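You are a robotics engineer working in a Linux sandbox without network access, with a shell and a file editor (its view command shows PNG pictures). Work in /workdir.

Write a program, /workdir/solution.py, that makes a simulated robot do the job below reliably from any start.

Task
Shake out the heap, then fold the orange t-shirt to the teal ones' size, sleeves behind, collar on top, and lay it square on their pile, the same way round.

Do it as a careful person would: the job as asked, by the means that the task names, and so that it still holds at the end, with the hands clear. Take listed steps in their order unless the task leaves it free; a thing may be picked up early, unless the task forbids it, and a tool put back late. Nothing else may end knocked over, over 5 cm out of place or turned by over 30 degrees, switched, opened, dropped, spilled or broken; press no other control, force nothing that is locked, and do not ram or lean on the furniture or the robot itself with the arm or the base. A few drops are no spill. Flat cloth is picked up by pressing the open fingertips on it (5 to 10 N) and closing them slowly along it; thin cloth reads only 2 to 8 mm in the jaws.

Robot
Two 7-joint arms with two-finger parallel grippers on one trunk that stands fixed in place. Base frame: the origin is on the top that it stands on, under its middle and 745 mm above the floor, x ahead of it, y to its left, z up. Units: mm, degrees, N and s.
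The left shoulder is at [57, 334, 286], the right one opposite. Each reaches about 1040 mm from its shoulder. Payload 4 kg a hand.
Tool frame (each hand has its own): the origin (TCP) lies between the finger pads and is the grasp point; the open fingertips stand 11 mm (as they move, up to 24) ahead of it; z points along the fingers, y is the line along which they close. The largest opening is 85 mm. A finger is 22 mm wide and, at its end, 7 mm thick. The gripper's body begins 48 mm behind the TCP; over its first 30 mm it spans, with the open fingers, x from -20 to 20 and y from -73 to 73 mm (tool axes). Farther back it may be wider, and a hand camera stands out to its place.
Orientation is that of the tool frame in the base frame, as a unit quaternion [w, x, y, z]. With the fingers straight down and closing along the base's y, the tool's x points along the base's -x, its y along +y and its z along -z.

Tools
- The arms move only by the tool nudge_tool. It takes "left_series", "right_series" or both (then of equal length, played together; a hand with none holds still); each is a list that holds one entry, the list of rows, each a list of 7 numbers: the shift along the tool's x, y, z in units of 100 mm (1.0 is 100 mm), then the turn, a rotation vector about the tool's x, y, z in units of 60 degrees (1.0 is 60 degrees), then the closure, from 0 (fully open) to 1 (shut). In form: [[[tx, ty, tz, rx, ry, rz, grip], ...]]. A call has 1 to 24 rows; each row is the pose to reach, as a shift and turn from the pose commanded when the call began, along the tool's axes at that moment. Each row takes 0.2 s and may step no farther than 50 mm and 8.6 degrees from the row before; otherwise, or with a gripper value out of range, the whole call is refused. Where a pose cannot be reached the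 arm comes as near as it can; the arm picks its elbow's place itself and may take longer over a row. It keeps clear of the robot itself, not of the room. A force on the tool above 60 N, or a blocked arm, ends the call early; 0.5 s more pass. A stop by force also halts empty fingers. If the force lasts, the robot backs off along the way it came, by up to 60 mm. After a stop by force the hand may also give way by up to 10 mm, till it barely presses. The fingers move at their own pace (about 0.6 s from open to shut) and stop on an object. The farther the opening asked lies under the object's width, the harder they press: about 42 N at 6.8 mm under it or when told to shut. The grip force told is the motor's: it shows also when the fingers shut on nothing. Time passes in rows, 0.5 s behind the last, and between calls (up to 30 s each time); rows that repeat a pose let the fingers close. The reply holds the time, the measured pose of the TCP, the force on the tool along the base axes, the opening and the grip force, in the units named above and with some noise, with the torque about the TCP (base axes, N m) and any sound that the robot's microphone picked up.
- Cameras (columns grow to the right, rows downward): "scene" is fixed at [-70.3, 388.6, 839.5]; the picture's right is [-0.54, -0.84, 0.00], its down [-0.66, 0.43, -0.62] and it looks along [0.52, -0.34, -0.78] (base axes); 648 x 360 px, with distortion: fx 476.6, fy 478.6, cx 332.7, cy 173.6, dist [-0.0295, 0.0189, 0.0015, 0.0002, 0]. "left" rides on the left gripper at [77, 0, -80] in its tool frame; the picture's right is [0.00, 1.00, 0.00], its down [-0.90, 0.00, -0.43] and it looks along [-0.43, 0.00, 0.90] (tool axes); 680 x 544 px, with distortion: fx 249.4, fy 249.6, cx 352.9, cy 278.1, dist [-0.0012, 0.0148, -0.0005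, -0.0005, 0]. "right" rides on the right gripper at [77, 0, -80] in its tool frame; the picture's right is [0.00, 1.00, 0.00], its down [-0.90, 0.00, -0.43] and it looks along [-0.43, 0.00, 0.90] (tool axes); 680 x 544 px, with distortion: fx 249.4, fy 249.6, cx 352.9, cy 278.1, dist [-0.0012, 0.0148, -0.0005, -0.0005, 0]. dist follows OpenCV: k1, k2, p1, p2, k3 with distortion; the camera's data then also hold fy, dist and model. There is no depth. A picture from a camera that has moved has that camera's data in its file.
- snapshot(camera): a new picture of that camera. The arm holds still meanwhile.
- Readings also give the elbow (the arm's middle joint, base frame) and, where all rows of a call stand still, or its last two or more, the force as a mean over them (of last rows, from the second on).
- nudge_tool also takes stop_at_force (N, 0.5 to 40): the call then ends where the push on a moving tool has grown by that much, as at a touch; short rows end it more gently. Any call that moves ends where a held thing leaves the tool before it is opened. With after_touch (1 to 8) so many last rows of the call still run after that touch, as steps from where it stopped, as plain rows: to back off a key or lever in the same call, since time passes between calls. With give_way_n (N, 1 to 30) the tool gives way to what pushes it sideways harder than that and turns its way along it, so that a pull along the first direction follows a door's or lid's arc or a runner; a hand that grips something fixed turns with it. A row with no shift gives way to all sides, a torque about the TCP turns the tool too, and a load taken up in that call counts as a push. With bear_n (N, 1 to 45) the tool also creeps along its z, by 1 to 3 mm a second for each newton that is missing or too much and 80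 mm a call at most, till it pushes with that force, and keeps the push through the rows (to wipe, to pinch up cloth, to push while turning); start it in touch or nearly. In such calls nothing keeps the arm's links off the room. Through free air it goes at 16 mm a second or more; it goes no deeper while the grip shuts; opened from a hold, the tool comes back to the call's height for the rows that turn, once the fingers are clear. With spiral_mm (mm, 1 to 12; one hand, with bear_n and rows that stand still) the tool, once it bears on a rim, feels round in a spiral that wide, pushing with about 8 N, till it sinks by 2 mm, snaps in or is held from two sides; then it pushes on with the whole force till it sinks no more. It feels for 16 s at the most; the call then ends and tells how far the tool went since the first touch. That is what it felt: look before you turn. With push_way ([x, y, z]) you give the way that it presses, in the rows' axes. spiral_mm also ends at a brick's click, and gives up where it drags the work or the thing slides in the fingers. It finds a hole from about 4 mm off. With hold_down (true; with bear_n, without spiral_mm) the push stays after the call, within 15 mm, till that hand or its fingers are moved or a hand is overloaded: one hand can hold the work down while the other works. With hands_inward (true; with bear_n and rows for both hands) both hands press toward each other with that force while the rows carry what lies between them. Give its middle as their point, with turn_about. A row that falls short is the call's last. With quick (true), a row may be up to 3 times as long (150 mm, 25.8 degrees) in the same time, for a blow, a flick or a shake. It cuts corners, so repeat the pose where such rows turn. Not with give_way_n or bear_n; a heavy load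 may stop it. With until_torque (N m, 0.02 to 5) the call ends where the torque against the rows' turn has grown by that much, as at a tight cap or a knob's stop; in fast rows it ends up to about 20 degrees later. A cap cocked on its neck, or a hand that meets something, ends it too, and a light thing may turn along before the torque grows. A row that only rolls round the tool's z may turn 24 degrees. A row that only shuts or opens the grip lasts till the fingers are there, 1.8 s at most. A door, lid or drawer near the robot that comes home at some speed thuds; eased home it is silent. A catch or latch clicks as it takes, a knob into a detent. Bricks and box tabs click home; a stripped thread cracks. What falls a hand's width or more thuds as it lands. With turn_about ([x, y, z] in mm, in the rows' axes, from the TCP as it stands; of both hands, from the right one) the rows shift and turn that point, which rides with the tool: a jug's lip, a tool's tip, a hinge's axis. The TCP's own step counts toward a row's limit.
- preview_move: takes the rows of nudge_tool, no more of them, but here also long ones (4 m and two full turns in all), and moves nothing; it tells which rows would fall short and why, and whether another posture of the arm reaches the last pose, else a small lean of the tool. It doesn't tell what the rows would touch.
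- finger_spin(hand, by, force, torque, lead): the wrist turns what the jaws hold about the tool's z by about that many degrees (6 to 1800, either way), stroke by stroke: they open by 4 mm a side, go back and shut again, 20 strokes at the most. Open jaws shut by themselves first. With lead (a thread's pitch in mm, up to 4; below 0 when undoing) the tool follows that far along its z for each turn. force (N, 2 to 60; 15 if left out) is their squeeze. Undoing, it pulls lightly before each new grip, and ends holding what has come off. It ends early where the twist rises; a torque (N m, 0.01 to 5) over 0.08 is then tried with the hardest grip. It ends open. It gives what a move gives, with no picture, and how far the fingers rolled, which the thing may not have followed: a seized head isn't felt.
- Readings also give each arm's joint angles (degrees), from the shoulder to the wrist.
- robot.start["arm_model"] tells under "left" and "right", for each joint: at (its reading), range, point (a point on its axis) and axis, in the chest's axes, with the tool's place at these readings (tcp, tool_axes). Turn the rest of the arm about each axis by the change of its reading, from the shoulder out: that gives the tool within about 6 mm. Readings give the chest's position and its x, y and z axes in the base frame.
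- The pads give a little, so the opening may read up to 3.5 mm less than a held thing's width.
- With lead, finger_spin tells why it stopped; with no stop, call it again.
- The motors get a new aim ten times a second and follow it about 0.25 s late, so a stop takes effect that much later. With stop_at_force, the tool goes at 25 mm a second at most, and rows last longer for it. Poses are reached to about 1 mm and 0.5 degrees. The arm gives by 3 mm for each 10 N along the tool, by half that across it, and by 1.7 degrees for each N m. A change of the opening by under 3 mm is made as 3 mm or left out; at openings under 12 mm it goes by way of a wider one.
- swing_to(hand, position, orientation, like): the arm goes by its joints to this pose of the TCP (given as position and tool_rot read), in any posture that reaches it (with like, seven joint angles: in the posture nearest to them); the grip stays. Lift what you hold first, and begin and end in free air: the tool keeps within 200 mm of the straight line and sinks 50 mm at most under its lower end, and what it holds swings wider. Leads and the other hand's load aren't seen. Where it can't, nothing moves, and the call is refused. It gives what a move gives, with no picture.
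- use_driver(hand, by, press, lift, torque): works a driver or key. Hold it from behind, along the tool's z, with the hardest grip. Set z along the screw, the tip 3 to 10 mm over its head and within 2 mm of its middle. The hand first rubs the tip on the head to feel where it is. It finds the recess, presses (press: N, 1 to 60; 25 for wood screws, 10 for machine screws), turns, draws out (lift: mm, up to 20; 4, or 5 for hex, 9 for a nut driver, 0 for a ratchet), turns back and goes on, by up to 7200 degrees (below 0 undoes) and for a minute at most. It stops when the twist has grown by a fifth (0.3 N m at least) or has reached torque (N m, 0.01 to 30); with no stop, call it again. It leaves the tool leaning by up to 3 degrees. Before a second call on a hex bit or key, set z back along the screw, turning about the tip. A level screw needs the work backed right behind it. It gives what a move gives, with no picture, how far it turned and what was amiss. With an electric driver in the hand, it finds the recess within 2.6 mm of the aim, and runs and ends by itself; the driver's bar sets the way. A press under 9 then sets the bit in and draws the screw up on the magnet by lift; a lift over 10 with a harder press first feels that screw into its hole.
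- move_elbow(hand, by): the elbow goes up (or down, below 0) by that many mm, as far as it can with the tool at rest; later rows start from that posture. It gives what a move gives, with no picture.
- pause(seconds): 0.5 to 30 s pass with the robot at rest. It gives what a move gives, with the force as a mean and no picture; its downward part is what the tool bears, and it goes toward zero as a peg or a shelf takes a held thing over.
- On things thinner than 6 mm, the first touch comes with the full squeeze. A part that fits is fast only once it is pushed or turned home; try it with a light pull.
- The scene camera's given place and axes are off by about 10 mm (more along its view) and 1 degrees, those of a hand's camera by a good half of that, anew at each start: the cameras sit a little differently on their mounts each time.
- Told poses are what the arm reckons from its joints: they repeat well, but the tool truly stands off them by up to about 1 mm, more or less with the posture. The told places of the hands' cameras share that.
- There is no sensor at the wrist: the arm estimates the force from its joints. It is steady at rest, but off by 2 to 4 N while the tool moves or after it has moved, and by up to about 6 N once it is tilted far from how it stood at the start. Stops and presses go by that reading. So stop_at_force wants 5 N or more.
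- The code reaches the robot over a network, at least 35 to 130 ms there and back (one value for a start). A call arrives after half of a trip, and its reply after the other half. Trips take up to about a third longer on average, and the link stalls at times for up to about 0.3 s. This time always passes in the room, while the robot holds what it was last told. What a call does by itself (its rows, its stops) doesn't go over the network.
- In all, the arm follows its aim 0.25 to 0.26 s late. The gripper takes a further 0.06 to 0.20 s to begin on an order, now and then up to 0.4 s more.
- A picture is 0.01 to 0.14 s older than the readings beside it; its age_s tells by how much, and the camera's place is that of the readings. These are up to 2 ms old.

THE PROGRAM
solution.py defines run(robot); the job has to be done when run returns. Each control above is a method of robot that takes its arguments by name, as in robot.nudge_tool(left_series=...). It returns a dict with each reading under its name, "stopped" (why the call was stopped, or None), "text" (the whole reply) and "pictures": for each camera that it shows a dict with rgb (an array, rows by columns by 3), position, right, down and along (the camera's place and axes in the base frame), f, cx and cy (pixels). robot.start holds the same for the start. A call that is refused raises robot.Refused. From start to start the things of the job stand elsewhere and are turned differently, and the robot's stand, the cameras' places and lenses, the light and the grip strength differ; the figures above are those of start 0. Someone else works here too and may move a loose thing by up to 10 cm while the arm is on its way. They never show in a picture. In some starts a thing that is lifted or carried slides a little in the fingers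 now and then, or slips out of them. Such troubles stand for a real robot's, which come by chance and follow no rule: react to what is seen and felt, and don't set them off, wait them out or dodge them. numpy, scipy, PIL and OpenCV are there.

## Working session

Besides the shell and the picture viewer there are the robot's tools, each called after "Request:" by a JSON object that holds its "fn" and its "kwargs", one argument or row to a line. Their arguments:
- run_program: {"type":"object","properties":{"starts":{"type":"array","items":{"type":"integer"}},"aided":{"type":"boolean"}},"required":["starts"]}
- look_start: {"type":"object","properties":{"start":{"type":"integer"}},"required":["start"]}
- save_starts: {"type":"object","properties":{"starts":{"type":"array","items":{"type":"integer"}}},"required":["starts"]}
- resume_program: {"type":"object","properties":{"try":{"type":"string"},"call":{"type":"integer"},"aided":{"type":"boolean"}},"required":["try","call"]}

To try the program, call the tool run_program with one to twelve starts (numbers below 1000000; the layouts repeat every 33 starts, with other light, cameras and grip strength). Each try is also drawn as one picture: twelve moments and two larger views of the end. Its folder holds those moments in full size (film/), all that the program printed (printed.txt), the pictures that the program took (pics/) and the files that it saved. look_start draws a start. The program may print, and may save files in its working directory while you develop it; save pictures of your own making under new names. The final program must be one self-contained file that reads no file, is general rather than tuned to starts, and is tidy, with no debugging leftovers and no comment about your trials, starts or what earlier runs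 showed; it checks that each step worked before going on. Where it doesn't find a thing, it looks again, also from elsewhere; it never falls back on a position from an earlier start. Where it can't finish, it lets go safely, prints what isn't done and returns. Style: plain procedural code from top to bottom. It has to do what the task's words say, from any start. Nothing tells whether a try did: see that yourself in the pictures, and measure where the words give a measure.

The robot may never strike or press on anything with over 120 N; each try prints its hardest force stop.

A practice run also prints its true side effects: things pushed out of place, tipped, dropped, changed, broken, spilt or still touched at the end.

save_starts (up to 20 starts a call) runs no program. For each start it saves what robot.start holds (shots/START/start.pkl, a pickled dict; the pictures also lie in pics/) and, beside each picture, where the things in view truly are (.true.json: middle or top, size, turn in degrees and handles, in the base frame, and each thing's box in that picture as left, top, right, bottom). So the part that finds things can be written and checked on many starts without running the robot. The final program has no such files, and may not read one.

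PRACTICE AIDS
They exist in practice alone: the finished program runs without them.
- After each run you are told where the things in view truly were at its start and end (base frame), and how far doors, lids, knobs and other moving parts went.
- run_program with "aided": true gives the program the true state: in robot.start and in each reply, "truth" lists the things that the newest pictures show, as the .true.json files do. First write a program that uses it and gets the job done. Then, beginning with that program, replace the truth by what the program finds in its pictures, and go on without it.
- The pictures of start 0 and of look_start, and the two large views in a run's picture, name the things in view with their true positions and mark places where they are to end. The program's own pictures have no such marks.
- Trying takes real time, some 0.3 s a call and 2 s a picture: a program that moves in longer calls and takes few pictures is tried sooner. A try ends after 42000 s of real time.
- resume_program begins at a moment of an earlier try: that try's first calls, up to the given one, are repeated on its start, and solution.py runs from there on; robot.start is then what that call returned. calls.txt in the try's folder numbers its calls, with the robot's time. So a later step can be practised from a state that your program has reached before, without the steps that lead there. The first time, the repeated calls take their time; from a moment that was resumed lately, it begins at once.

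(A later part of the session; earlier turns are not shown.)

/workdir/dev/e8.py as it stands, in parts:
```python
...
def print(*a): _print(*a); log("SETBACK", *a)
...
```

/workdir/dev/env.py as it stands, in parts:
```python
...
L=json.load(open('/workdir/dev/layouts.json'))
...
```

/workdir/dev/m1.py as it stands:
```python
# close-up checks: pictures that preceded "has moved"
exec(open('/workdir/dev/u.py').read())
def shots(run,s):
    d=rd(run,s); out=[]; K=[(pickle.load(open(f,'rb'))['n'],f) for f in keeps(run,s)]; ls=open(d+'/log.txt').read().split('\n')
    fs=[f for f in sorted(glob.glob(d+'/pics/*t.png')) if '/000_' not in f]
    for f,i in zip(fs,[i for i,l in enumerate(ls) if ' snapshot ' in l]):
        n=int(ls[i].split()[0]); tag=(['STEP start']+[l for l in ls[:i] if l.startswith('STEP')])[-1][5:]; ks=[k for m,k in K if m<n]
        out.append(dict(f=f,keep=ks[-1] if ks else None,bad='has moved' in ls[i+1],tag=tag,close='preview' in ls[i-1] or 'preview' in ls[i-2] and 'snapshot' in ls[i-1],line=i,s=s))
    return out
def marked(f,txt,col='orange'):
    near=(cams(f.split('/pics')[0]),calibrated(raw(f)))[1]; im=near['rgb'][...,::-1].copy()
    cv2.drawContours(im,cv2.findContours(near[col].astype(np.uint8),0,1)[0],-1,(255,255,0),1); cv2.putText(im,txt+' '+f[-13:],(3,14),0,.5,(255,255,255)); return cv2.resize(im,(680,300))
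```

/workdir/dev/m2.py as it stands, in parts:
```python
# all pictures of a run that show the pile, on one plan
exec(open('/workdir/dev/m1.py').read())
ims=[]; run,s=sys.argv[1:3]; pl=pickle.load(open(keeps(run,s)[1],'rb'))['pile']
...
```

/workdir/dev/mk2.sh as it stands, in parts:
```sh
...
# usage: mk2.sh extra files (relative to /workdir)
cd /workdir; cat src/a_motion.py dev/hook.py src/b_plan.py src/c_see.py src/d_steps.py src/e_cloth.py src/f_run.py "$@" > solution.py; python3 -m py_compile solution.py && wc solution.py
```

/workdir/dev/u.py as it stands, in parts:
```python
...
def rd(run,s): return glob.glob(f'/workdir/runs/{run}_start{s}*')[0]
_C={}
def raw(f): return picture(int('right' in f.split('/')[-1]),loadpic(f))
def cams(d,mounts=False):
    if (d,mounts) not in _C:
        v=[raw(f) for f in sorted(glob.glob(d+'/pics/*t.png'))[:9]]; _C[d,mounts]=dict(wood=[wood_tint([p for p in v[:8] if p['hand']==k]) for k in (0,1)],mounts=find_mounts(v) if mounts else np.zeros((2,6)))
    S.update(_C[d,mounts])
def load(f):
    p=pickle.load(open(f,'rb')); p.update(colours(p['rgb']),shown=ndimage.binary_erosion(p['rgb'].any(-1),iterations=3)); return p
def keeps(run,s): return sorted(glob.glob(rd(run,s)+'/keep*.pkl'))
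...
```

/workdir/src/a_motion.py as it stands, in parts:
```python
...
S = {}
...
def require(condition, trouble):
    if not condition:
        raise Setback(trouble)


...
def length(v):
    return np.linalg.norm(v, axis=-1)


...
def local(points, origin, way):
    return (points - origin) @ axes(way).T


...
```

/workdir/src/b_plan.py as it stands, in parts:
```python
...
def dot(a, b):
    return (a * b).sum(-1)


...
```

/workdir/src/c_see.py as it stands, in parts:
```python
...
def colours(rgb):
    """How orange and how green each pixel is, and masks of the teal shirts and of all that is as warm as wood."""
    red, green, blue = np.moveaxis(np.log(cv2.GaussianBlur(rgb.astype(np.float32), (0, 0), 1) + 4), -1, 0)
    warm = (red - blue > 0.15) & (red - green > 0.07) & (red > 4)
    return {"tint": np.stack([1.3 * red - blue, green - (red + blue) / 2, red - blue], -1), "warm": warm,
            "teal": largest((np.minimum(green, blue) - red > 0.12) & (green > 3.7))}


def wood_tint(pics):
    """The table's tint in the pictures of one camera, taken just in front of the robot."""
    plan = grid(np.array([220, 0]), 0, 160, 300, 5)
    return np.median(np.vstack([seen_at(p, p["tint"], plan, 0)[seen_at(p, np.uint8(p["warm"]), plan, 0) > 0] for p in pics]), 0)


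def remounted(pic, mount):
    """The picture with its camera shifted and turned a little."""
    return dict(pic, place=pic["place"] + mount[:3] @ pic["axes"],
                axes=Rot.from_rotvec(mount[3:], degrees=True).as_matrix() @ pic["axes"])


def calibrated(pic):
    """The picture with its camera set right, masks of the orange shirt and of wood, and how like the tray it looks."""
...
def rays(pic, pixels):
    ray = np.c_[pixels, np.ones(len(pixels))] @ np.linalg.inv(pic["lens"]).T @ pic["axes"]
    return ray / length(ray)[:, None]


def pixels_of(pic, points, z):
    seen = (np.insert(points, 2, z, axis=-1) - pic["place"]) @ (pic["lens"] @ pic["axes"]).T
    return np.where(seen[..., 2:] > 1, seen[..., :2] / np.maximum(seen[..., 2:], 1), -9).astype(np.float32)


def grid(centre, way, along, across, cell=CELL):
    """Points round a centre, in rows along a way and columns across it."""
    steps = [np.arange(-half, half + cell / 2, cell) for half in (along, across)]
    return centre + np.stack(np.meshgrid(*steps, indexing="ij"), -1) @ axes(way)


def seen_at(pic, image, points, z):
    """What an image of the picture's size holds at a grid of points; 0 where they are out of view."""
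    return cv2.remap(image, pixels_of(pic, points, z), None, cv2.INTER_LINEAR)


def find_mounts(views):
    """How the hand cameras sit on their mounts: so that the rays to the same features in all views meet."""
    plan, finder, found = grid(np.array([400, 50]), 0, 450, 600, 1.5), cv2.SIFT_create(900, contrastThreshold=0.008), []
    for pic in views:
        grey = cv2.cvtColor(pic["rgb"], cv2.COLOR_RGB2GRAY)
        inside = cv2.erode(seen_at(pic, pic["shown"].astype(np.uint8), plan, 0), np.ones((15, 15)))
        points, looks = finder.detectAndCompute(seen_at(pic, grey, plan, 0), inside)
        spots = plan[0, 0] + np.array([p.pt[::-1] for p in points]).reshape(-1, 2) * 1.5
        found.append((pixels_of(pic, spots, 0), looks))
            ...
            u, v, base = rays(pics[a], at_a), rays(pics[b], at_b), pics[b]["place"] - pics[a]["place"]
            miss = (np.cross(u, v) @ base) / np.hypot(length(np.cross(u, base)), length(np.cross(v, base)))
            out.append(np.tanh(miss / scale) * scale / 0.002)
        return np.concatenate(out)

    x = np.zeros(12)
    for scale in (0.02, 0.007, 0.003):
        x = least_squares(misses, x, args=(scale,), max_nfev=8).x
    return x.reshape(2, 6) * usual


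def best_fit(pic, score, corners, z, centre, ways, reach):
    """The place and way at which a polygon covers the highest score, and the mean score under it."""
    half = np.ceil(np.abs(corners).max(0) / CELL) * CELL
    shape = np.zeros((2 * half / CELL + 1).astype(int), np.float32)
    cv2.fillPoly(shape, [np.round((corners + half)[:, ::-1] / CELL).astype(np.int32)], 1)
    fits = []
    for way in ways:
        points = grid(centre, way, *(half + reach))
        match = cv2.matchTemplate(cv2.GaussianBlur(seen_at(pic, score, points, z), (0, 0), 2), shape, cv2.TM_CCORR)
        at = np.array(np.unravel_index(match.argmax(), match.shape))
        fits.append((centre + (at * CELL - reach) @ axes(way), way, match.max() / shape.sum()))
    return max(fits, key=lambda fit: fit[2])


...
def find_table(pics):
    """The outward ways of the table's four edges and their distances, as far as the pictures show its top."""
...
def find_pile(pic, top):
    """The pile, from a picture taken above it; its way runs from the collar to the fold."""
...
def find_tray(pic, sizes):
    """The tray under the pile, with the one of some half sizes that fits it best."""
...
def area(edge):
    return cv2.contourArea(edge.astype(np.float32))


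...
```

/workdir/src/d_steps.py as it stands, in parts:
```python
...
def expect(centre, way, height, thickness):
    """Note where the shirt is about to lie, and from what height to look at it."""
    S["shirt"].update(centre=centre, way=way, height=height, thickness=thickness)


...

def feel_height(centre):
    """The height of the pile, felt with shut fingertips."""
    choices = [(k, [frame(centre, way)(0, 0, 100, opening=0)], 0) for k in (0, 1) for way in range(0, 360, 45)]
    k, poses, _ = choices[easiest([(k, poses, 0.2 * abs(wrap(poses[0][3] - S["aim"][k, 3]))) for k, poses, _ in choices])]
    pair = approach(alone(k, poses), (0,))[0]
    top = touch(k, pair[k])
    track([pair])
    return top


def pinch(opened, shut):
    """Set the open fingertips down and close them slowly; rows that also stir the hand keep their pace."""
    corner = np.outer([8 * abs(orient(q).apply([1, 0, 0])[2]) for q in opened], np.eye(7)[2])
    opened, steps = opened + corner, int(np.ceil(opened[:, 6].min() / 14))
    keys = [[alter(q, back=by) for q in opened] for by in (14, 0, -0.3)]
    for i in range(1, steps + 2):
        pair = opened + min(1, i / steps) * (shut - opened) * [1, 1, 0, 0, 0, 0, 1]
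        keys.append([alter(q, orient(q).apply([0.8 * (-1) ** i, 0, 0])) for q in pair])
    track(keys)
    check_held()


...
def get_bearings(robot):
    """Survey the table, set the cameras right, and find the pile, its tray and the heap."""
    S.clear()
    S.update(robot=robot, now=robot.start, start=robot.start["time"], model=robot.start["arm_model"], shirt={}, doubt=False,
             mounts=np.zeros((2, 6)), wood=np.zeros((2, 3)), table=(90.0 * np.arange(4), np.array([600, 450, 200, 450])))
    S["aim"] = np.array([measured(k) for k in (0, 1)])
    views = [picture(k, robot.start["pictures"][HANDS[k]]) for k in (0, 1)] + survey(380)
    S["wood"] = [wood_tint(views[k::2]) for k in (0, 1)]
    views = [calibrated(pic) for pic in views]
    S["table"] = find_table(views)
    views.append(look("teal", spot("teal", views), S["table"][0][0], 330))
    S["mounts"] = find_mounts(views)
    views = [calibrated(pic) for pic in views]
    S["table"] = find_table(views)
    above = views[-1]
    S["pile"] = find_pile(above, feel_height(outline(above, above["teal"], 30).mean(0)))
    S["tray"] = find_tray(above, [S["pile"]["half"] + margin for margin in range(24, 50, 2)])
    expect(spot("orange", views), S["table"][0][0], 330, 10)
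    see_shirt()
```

```bash
cd /workdir && cat > /tmp/a.py <<'E'
exec(open('/workdir/dev/m1.py').read())
src=open('/workdir/src/c_see.py').read(); f=src[src.index('def find_mounts'):src.index('def best_fit')].replace('return x.reshape(2, 6) * usual','return x.reshape(2, 6) * usual,pairs').replace('def find_mounts','def fm'); exec(f)
for s,old in zip([165, 167, 168, 169, 170, 172, 176, 180, 182, 187, 188, 190],[37,38,47,41,39,42,44,36,45,49,33,41]):
    d=rd('014',s); cams(d); v=[calibrated(raw(f)) for f in sorted(glob.glob(d+'/pics/*t.png'))[:9]]; M,pairs=fm(v); P=[remounted(p,M[p['hand']]) for p in v]; Z=[];C=[]
    for a,b,pa,pb in pairs:
        if not len(pa): continue
        u,w,base=rays(P[a],pa),rays(P[b],pb),P[b]['place']-P[a]['place']; n=np.cross(u,w); t=dot(np.cross(base,w),n)/dot(n,n); miss=np.abs(n@base)/length(n)
        ok=(miss<2.5)&(length(n)>0.2); i,j=np.int32(pa).T[::-1]; tb=ndimage.binary_erosion(P[a]['wood']&~P[a]['orange']&(cv2.blur(P[a]['tray'],(5,5))<0),iterations=6)
        Z+=list((P[a]['place'][2]+t*u[:,2])[ok]); C+=list((tb[i,j]+2*ndimage.binary_erosion(P[a]['teal'],iterations=5)[i,j])[ok])
    Z,C=np.array(Z),np.array(C)
    print(s,old,'n',len(Z),*[f"| {(C==c).sum()} {np.percentile(Z[C==c],[25,50,75]).round(1) if (C==c).any() else ''}" for c in (1,2)])
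E
OMP_NUM_THREADS=1 python3 /tmp/a.py
```

```text
165 37 n 396 | 119 [-13.8 -11.5  -8.8] | 157 [24.  27.  28.8]
167 38 n 599 | 220 [-5.3 -1.5  0.7] | 213 [37.6 39.2 41.1]
168 47 n 365 | 172 [10.2 12.4 15.7] | 91 [48.2 50.9 53.1]
169 41 n 716 | 266 [-3.8 -1.3  1.5] | 181 [36.3 38.4 39.9]
170 39 n 483 | 153 [1.6 3.4 4.9] | 194 [41.9 43.3 45.2]
172 42 n 496 | 106 [1.8 3.7 6.1] | 277 [40.  42.2 44.2]
176 44 n 338 | 106 [3.3 5.6 7.1] | 152 [43.2 44.9 46.7]
180 36 n 398 | 193 [-7.3 -4.5 -1.3] | 27 [29.7 33.1 36. ]
182 45 n 367 | 88 [5.6 7.8 9.2] | 178 [44.5 46.8 48.5]
187 49 n 246 | 97 [ 7.2  9.5 11.4] | 54 [47.6 50.1 52.7]
188 33 n 619 | 275 [-8.4 -6.6 -4. ] | 177 [31.1 34.2 36.7]
190 41 n 454 | 127 [1.1 2.9 5.6] | 162 [40.6 43.  44.7]
```

```bash
cd /workdir && cat > dev/ed.py <<'E'
def sub(s,a,b):
    assert s.count(a)==1,(s.count(a),a); return s.replace(a,b)
def cut(s,a,b,new):
    i=s.index(a); j=s.index(b,i) if b else len(s); return s[:i]+new+s[j:]
E
python3 - <<'E'
exec(open('dev/ed.py').read())
s=open('src/c_see.py').read()
s=cut(s,'def find_mounts','def best_fit','''def match_features(views):
    """For pairs of views: their indices, and the pixels at which both show the same features."""
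    plan, finder, found = grid(np.array([400, 50]), 0, 450, 600, 1.5), cv2.SIFT_create(900, contrastThreshold=0.008), []
    for pic in views:
        grey = cv2.cvtColor(pic["rgb"], cv2.COLOR_RGB2GRAY)
        inside = cv2.erode(seen_at(pic, pic["shown"].astype(np.uint8), plan, 0), np.ones((15, 15)))
        points, looks = finder.detectAndCompute(seen_at(pic, grey, plan, 0), inside)
        spots = plan[0, 0] + np.array([p.pt[::-1] for p in points]).reshape(-1, 2) * 1.5
        found.append((pixels_of(pic, spots, 0), looks))
    pairs = []
    for a in range(len(views)):
        for b in range(a):
            if min(len(found[a][0]), len(found[b][0])) > 5:
                near = cv2.BFMatcher().knnMatch(found[a][1], found[b][1], k=2)
                sure = [m for m, rival in near if m.distance < 0.75 * rival.distance]
                pairs.append((a, b, found[a][0][[m.queryIdx for m in sure]], found[b][0][[m.trainIdx for m in sure]]))
    return pairs


def crossings(views, pairs):
    """For each pair of rays to one feature: the angle by which they miss each other, and the height at which they cross."""
    found = []
    for a, b, at_a, at_b in pairs:
        u, v, base = rays(views[a], at_a), rays(views[b], at_b), views[b]["place"] - views[a]["place"]
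        normal, off_u, off_v = np.cross(u, v), np.cross(base, u), np.cross(base, v)
        found.append([normal @ base / np.hypot(length(off_u), length(off_v)),
                      views[a]["place"][2] + u[:, 2] * dot(off_v, normal) / dot(normal, normal)])
    return np.hstack(found)


def find_mounts(views):
    """How the hand cameras sit, so that rays to one feature meet, those to the table at height 0; and the pile's height."""
    pairs, usual = match_features(views), np.array([4, 4, 4, 0.35, 0.35, 0.35])
    kinds = [np.stack([p["wood"] & ~p["orange"] & (cv2.blur(p["tray"], (5, 5)) < 0), p["teal"]]) for p in views]
    kinds = [ndimage.binary_erosion(masks, np.ones((1, 9, 9))) for masks in kinds]
    on_table, on_pile = np.hstack([kinds[a][:, at[:, 1].astype(int), at[:, 0].astype(int)] for a, _, at, _ in pairs])
    require(on_pile.any(), "the pile's height cannot be made out")

    def crossed(x):
        return crossings([remounted(pic, x.reshape(2, 6)[pic["hand"]] * usual) for pic in views], pairs)

    def misfit(x, scale):
        miss, z = crossed(x)
        return np.r_[x, np.tanh(np.r_[miss, z[on_table] / 1500] / scale) * scale / 0.002]

    x = np.zeros(12)
    for scale in (0.02, 0.007, 0.003):
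        x = least_squares(misfit, x, args=(scale,), max_nfev=8).x
    return x.reshape(2, 6) * usual, np.median(crossed(x)[1, on_pile])


''')
open('src/c_see.py','w').write(s)
s=open('src/d_steps.py').read()
s=cut(s,'def feel_height','def pinch(','')
s=sub(s,'S["mounts"] = find_mounts(views)','S["mounts"], top = find_mounts(views)')
s=cut(s,'    above = views[-1]\n','    expect(spot','''    S["pile"] = find_pile(views[-1], top)
    S["tray"] = find_tray(views[-1], [S["pile"]["half"] + margin for margin in range(24, 50, 4)])
    S["tray"] = find_tray(views[-1], grid(S["tray"]["half"], 0, 4, 4).reshape(-1, 2))
''')
open('src/d_steps.py','w').write(s)
s=open('dev/u.py').read()
s=cut(s,"        v=[raw(f)","def load",'''        v=[raw(f) for f in sorted(glob.glob(d+'/pics/*t.png'))[:9]]; _C[d,mounts]=c=dict(wood=[wood_tint([p for p in v[:8] if p['hand']==k]) for k in (0,1)],mounts=np.zeros((2,6))); S.update(c)
        if mounts: c['mounts'],c['top']=find_mounts([calibrated(p) for p in v])
    S.update(_C[d,mounts])
''')
s=sub(s,"p.update(colours(p['rgb']),shown=ndimage.binary_erosion(p['rgb'].any(-1),iterations=3)); return p","p.update(colours(p['rgb']),shown=ndimage.binary_erosion(p['rgb'].any(-1),iterations=3)); return p")
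open('dev/u.py','w').write(s)
E
cat > /tmp/a.py <<'E'
exec(open('/workdir/dev/m1.py').read())
for run,ss in (('014',[165, 167, 168, 169, 170, 172, 176, 180, 182, 187, 188, 190]),('012',[99,101,107,109,112,117,119,120,131])):
  for s in ss:
    d=rd(run,s); t=time.process_time(); cams(d,True); o=L[str(s%33)]; fs=sorted(glob.glob(d+'/pics/*t.png'))
    p=calibrated(raw(fs[8])); S['pile']=find_pile(p,S['top']); T=find_tray(p,[S['pile']['half']+m for m in range(24,50,4)]); T=find_tray(p,grid(T['half'],0,4,4).reshape(-1,2))
    tb=find_table([calibrated(raw(f)) for f in fs[:9]])
    print(s,'top %.1f'%S['top'],local(S['pile']['centre'],o['tray'],o['yaw']-90).round(1),round(S['pile']['way']-o['yaw']+90,1),S['pile']['half'].round(1),round(area(S['pile']['edge'])),'tray',local(T['centre'],o['tray'],o['yaw']-90).round(1),round(T['way']-o['yaw']+90,1),T['half'].round(1),tb[0][0]-o['a'],tb[1][:2]-(o['front'],o['left']),tb[1][:2]+tb[1][2:],'cpu %.1f'%(time.process_time()-t))
E
OMP_NUM_THREADS=1 python3 /tmp/a.py
```

```text
165 top 38.1 [ 0.2 -4.1] 0.9 [109.8  91.1] 36649 tray [-1.7  1.9] -0.1 [143.8 123.1] 0.0 [ 0. -5.] [ 795. 1090.] cpu 5.9
167 top 39.7 [ 0.8 -2.7] 1.2 [108.5  94.7] 37009 tray [-1.2 -0.7] 0.2 [146.5 126.7] 0.0 [  0. -45.] [ 800. 1095.] cpu 6.1
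168 top 40.9 [ 0.2 -7.7] 0.9 [107.4  89.4] 35154 tray [-1.8 -1.7] -0.1 [143.4 123.4] 0.0 [-25.   0.] [ 800. 1090.] cpu 6.0
169 top 39.8 [ 0.3 -6.2] 1.5 [109.1  90.9] 36281 tray [-1.8 -0.3] 0.5 [143.1 124.9] 0.0 [ -5. -20.] [ 795. 1045.] cpu 6.7
170 top 40.2 [ 0.3 -5.1] 1.1 [109.3  90.8] 36298 tray [-1.6 -1. ] -0.9 [143.3 124.8] 0.0 [-35. -10.] [ 795. 1100.] cpu 6.9
172 top 39.9 [ 1.9 -5.8] 1.2 [108.4  90.1] 35894 tray [-0.  -1.7] -0.8 [144.4 124.1] 0.0 [ -5. -45.] [ 795. 1095.] cpu 6.7
176 top 39.5 [ 1.2 -6.3] 1.0 [108.8  90.6] 36017 tray [-0.7 -2.3] -1.0 [144.8 124.6] 0.0 [-10. -20.] [ 800. 1030.] cpu 6.7
180 top 35.5 [ 1.1 -3.2] 2.1 [109.3  95.4] 37334 tray [-0.9 -1.2] 0.1 [143.3 123.4] 0.0 [-30. -40.] [ 800. 1090.] cpu 6.7
182 top 39.6 [ 0.1 -6.8] 1.2 [109.3  90.9] 36325 tray [-1.9 -0.8] 0.2 [145.3 124.9] 0.0 [-10.  -5.] [ 795. 1085.] cpu 6.1
187 top 39.6 [-0.3 -2.9] 1.5 [108.3  93.5] 36384 tray [-2.3 -0.9] -0.5 [144.3 125.5] 0.0 [ -5. -10.] [800. 850.] cpu 6.7
188 top 40.3 [ 2.6 -2.4] 1.8 [109.   94.3] 37049 tray [ 0.6 -0.4] -0.2 [147.  126.3] 0.0 [ -5. -30.] [ 800. 1085.] cpu 6.4
190 top 40.3 [ 1.  -6.3] 1.1 [107.8  89.5] 35488 tray [-1.  -2.3] 0.1 [145.8 123.5] 0.0 [ -5. -10.] [ 800. 1090.] cpu 6.2
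99 top 38.9 [ 0.8 -6. ] 0.7 [108.8  90.3] 35979 tray [-1.2 -0. ] -0.3 [144.8 122.3] 1.0 [  5. -10.] [ 790. 1085.] cpu 6.7
101 top 39.0 [ 0.5 -3.3] 1.3 [107.7  93.3] 36169 tray [-1.5 -1.3] 0.3 [143.7 123.3] 0.0 [  0. -50.] [ 805. 1090.] cpu 6.6
107 top 38.1 [-0.1 -6.5] 1.2 [109.3  91.2] 36457 tray [-2.1 -2.5] 0.2 [143.3 123.2] 0.0 [ -5. -15.] [ 795. 1085.] cpu 6.6
109 top 40.1 [ 2. -6.] 1.0 [110.5  91. ] 36601 tray [-2.  0.] -0.0 [146.5 127. ] -1.0 [-15. -15.] [ 800. 1090.] cpu 6.5
112 top 40.8 [ 1.1 -4.2] 0.9 [109.2  91.9] 36300 tray [-2.9 -0.2] -0.1 [145.2 123.9] 0.0 [-20.   0.] [ 795. 1095.] cpu 6.1
117 top 41.6 [ 0.5 -6.9] 0.7 [109.3  89.5] 35902 tray [-3.5 -0.9] -0.3 [143.3 123.5] 0.0 [-10.  -5.] [ 795. 1090.] cpu 6.2
119 top 41.7 [ 5.9 -1.5] 1.5 [111.1  91.8] 37086 tray [1.9 2.5] -0.5 [145.1 125.8] -1.0 [-10. -15.] [ 795. 1095.] cpu 6.3
120 top 38.3 [ 1.9 -6.3] 0.9 [109.8  91.3] 36868 tray [-0.1 -0.3] -0.1 [143.8 123.3] 0.0 [-25. -10.] [ 795. 1095.] cpu 6.1
131 top 40.6 [ 1.9 -5.6] 1.4 [109.4  91.8] 36711 tray [-0.1  0.4] 0.4 [143.4 123.8] 0.0 [  0. -20.] [ 800. 1090.] cpu 6.4
```

```bash
cd /workdir && ls && ls src dev old && wc -l src/*.py
```

```text
__pycache__
dev
log.txt
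old
pics
runs
shots
solution.py
src
start0
dev:
act.py
c1.py
c2.py
c3.py
c4.py
c5.py
dry.py
dry2.py
e1.py
e2.py
e3.py
e4.py
e5.py
e6.py
e7.py
e8.py
ed.py
env.py
g.py
h1.py
h2.py
h3.py
h4.py
hook.py
j1.py
j2.py
k1.py
k2.py
k3.py
l.sh
lay.py
lay2.py
layouts.json
lib0.py
lib1.py
m1.py
m2.py
mk.sh
mk2.sh
p1.py
plan.py
s1.py
t1.py
t2.py
tables.py
u.py
util.py
v1.py
v2.py
v3.py
v4.py
v5.py
v6.py
v7.py
v8.py
w.py

old:
012
013
014

src:
a_motion.py
b_plan.py
c_see.py
d_steps.py
e_cloth.py
f_run.py
  193 src/a_motion.py
  238 src/b_plan.py
  261 src/c_see.py
  288 src/d_steps.py
  255 src/e_cloth.py
   76 src/f_run.py
 1311 total
```

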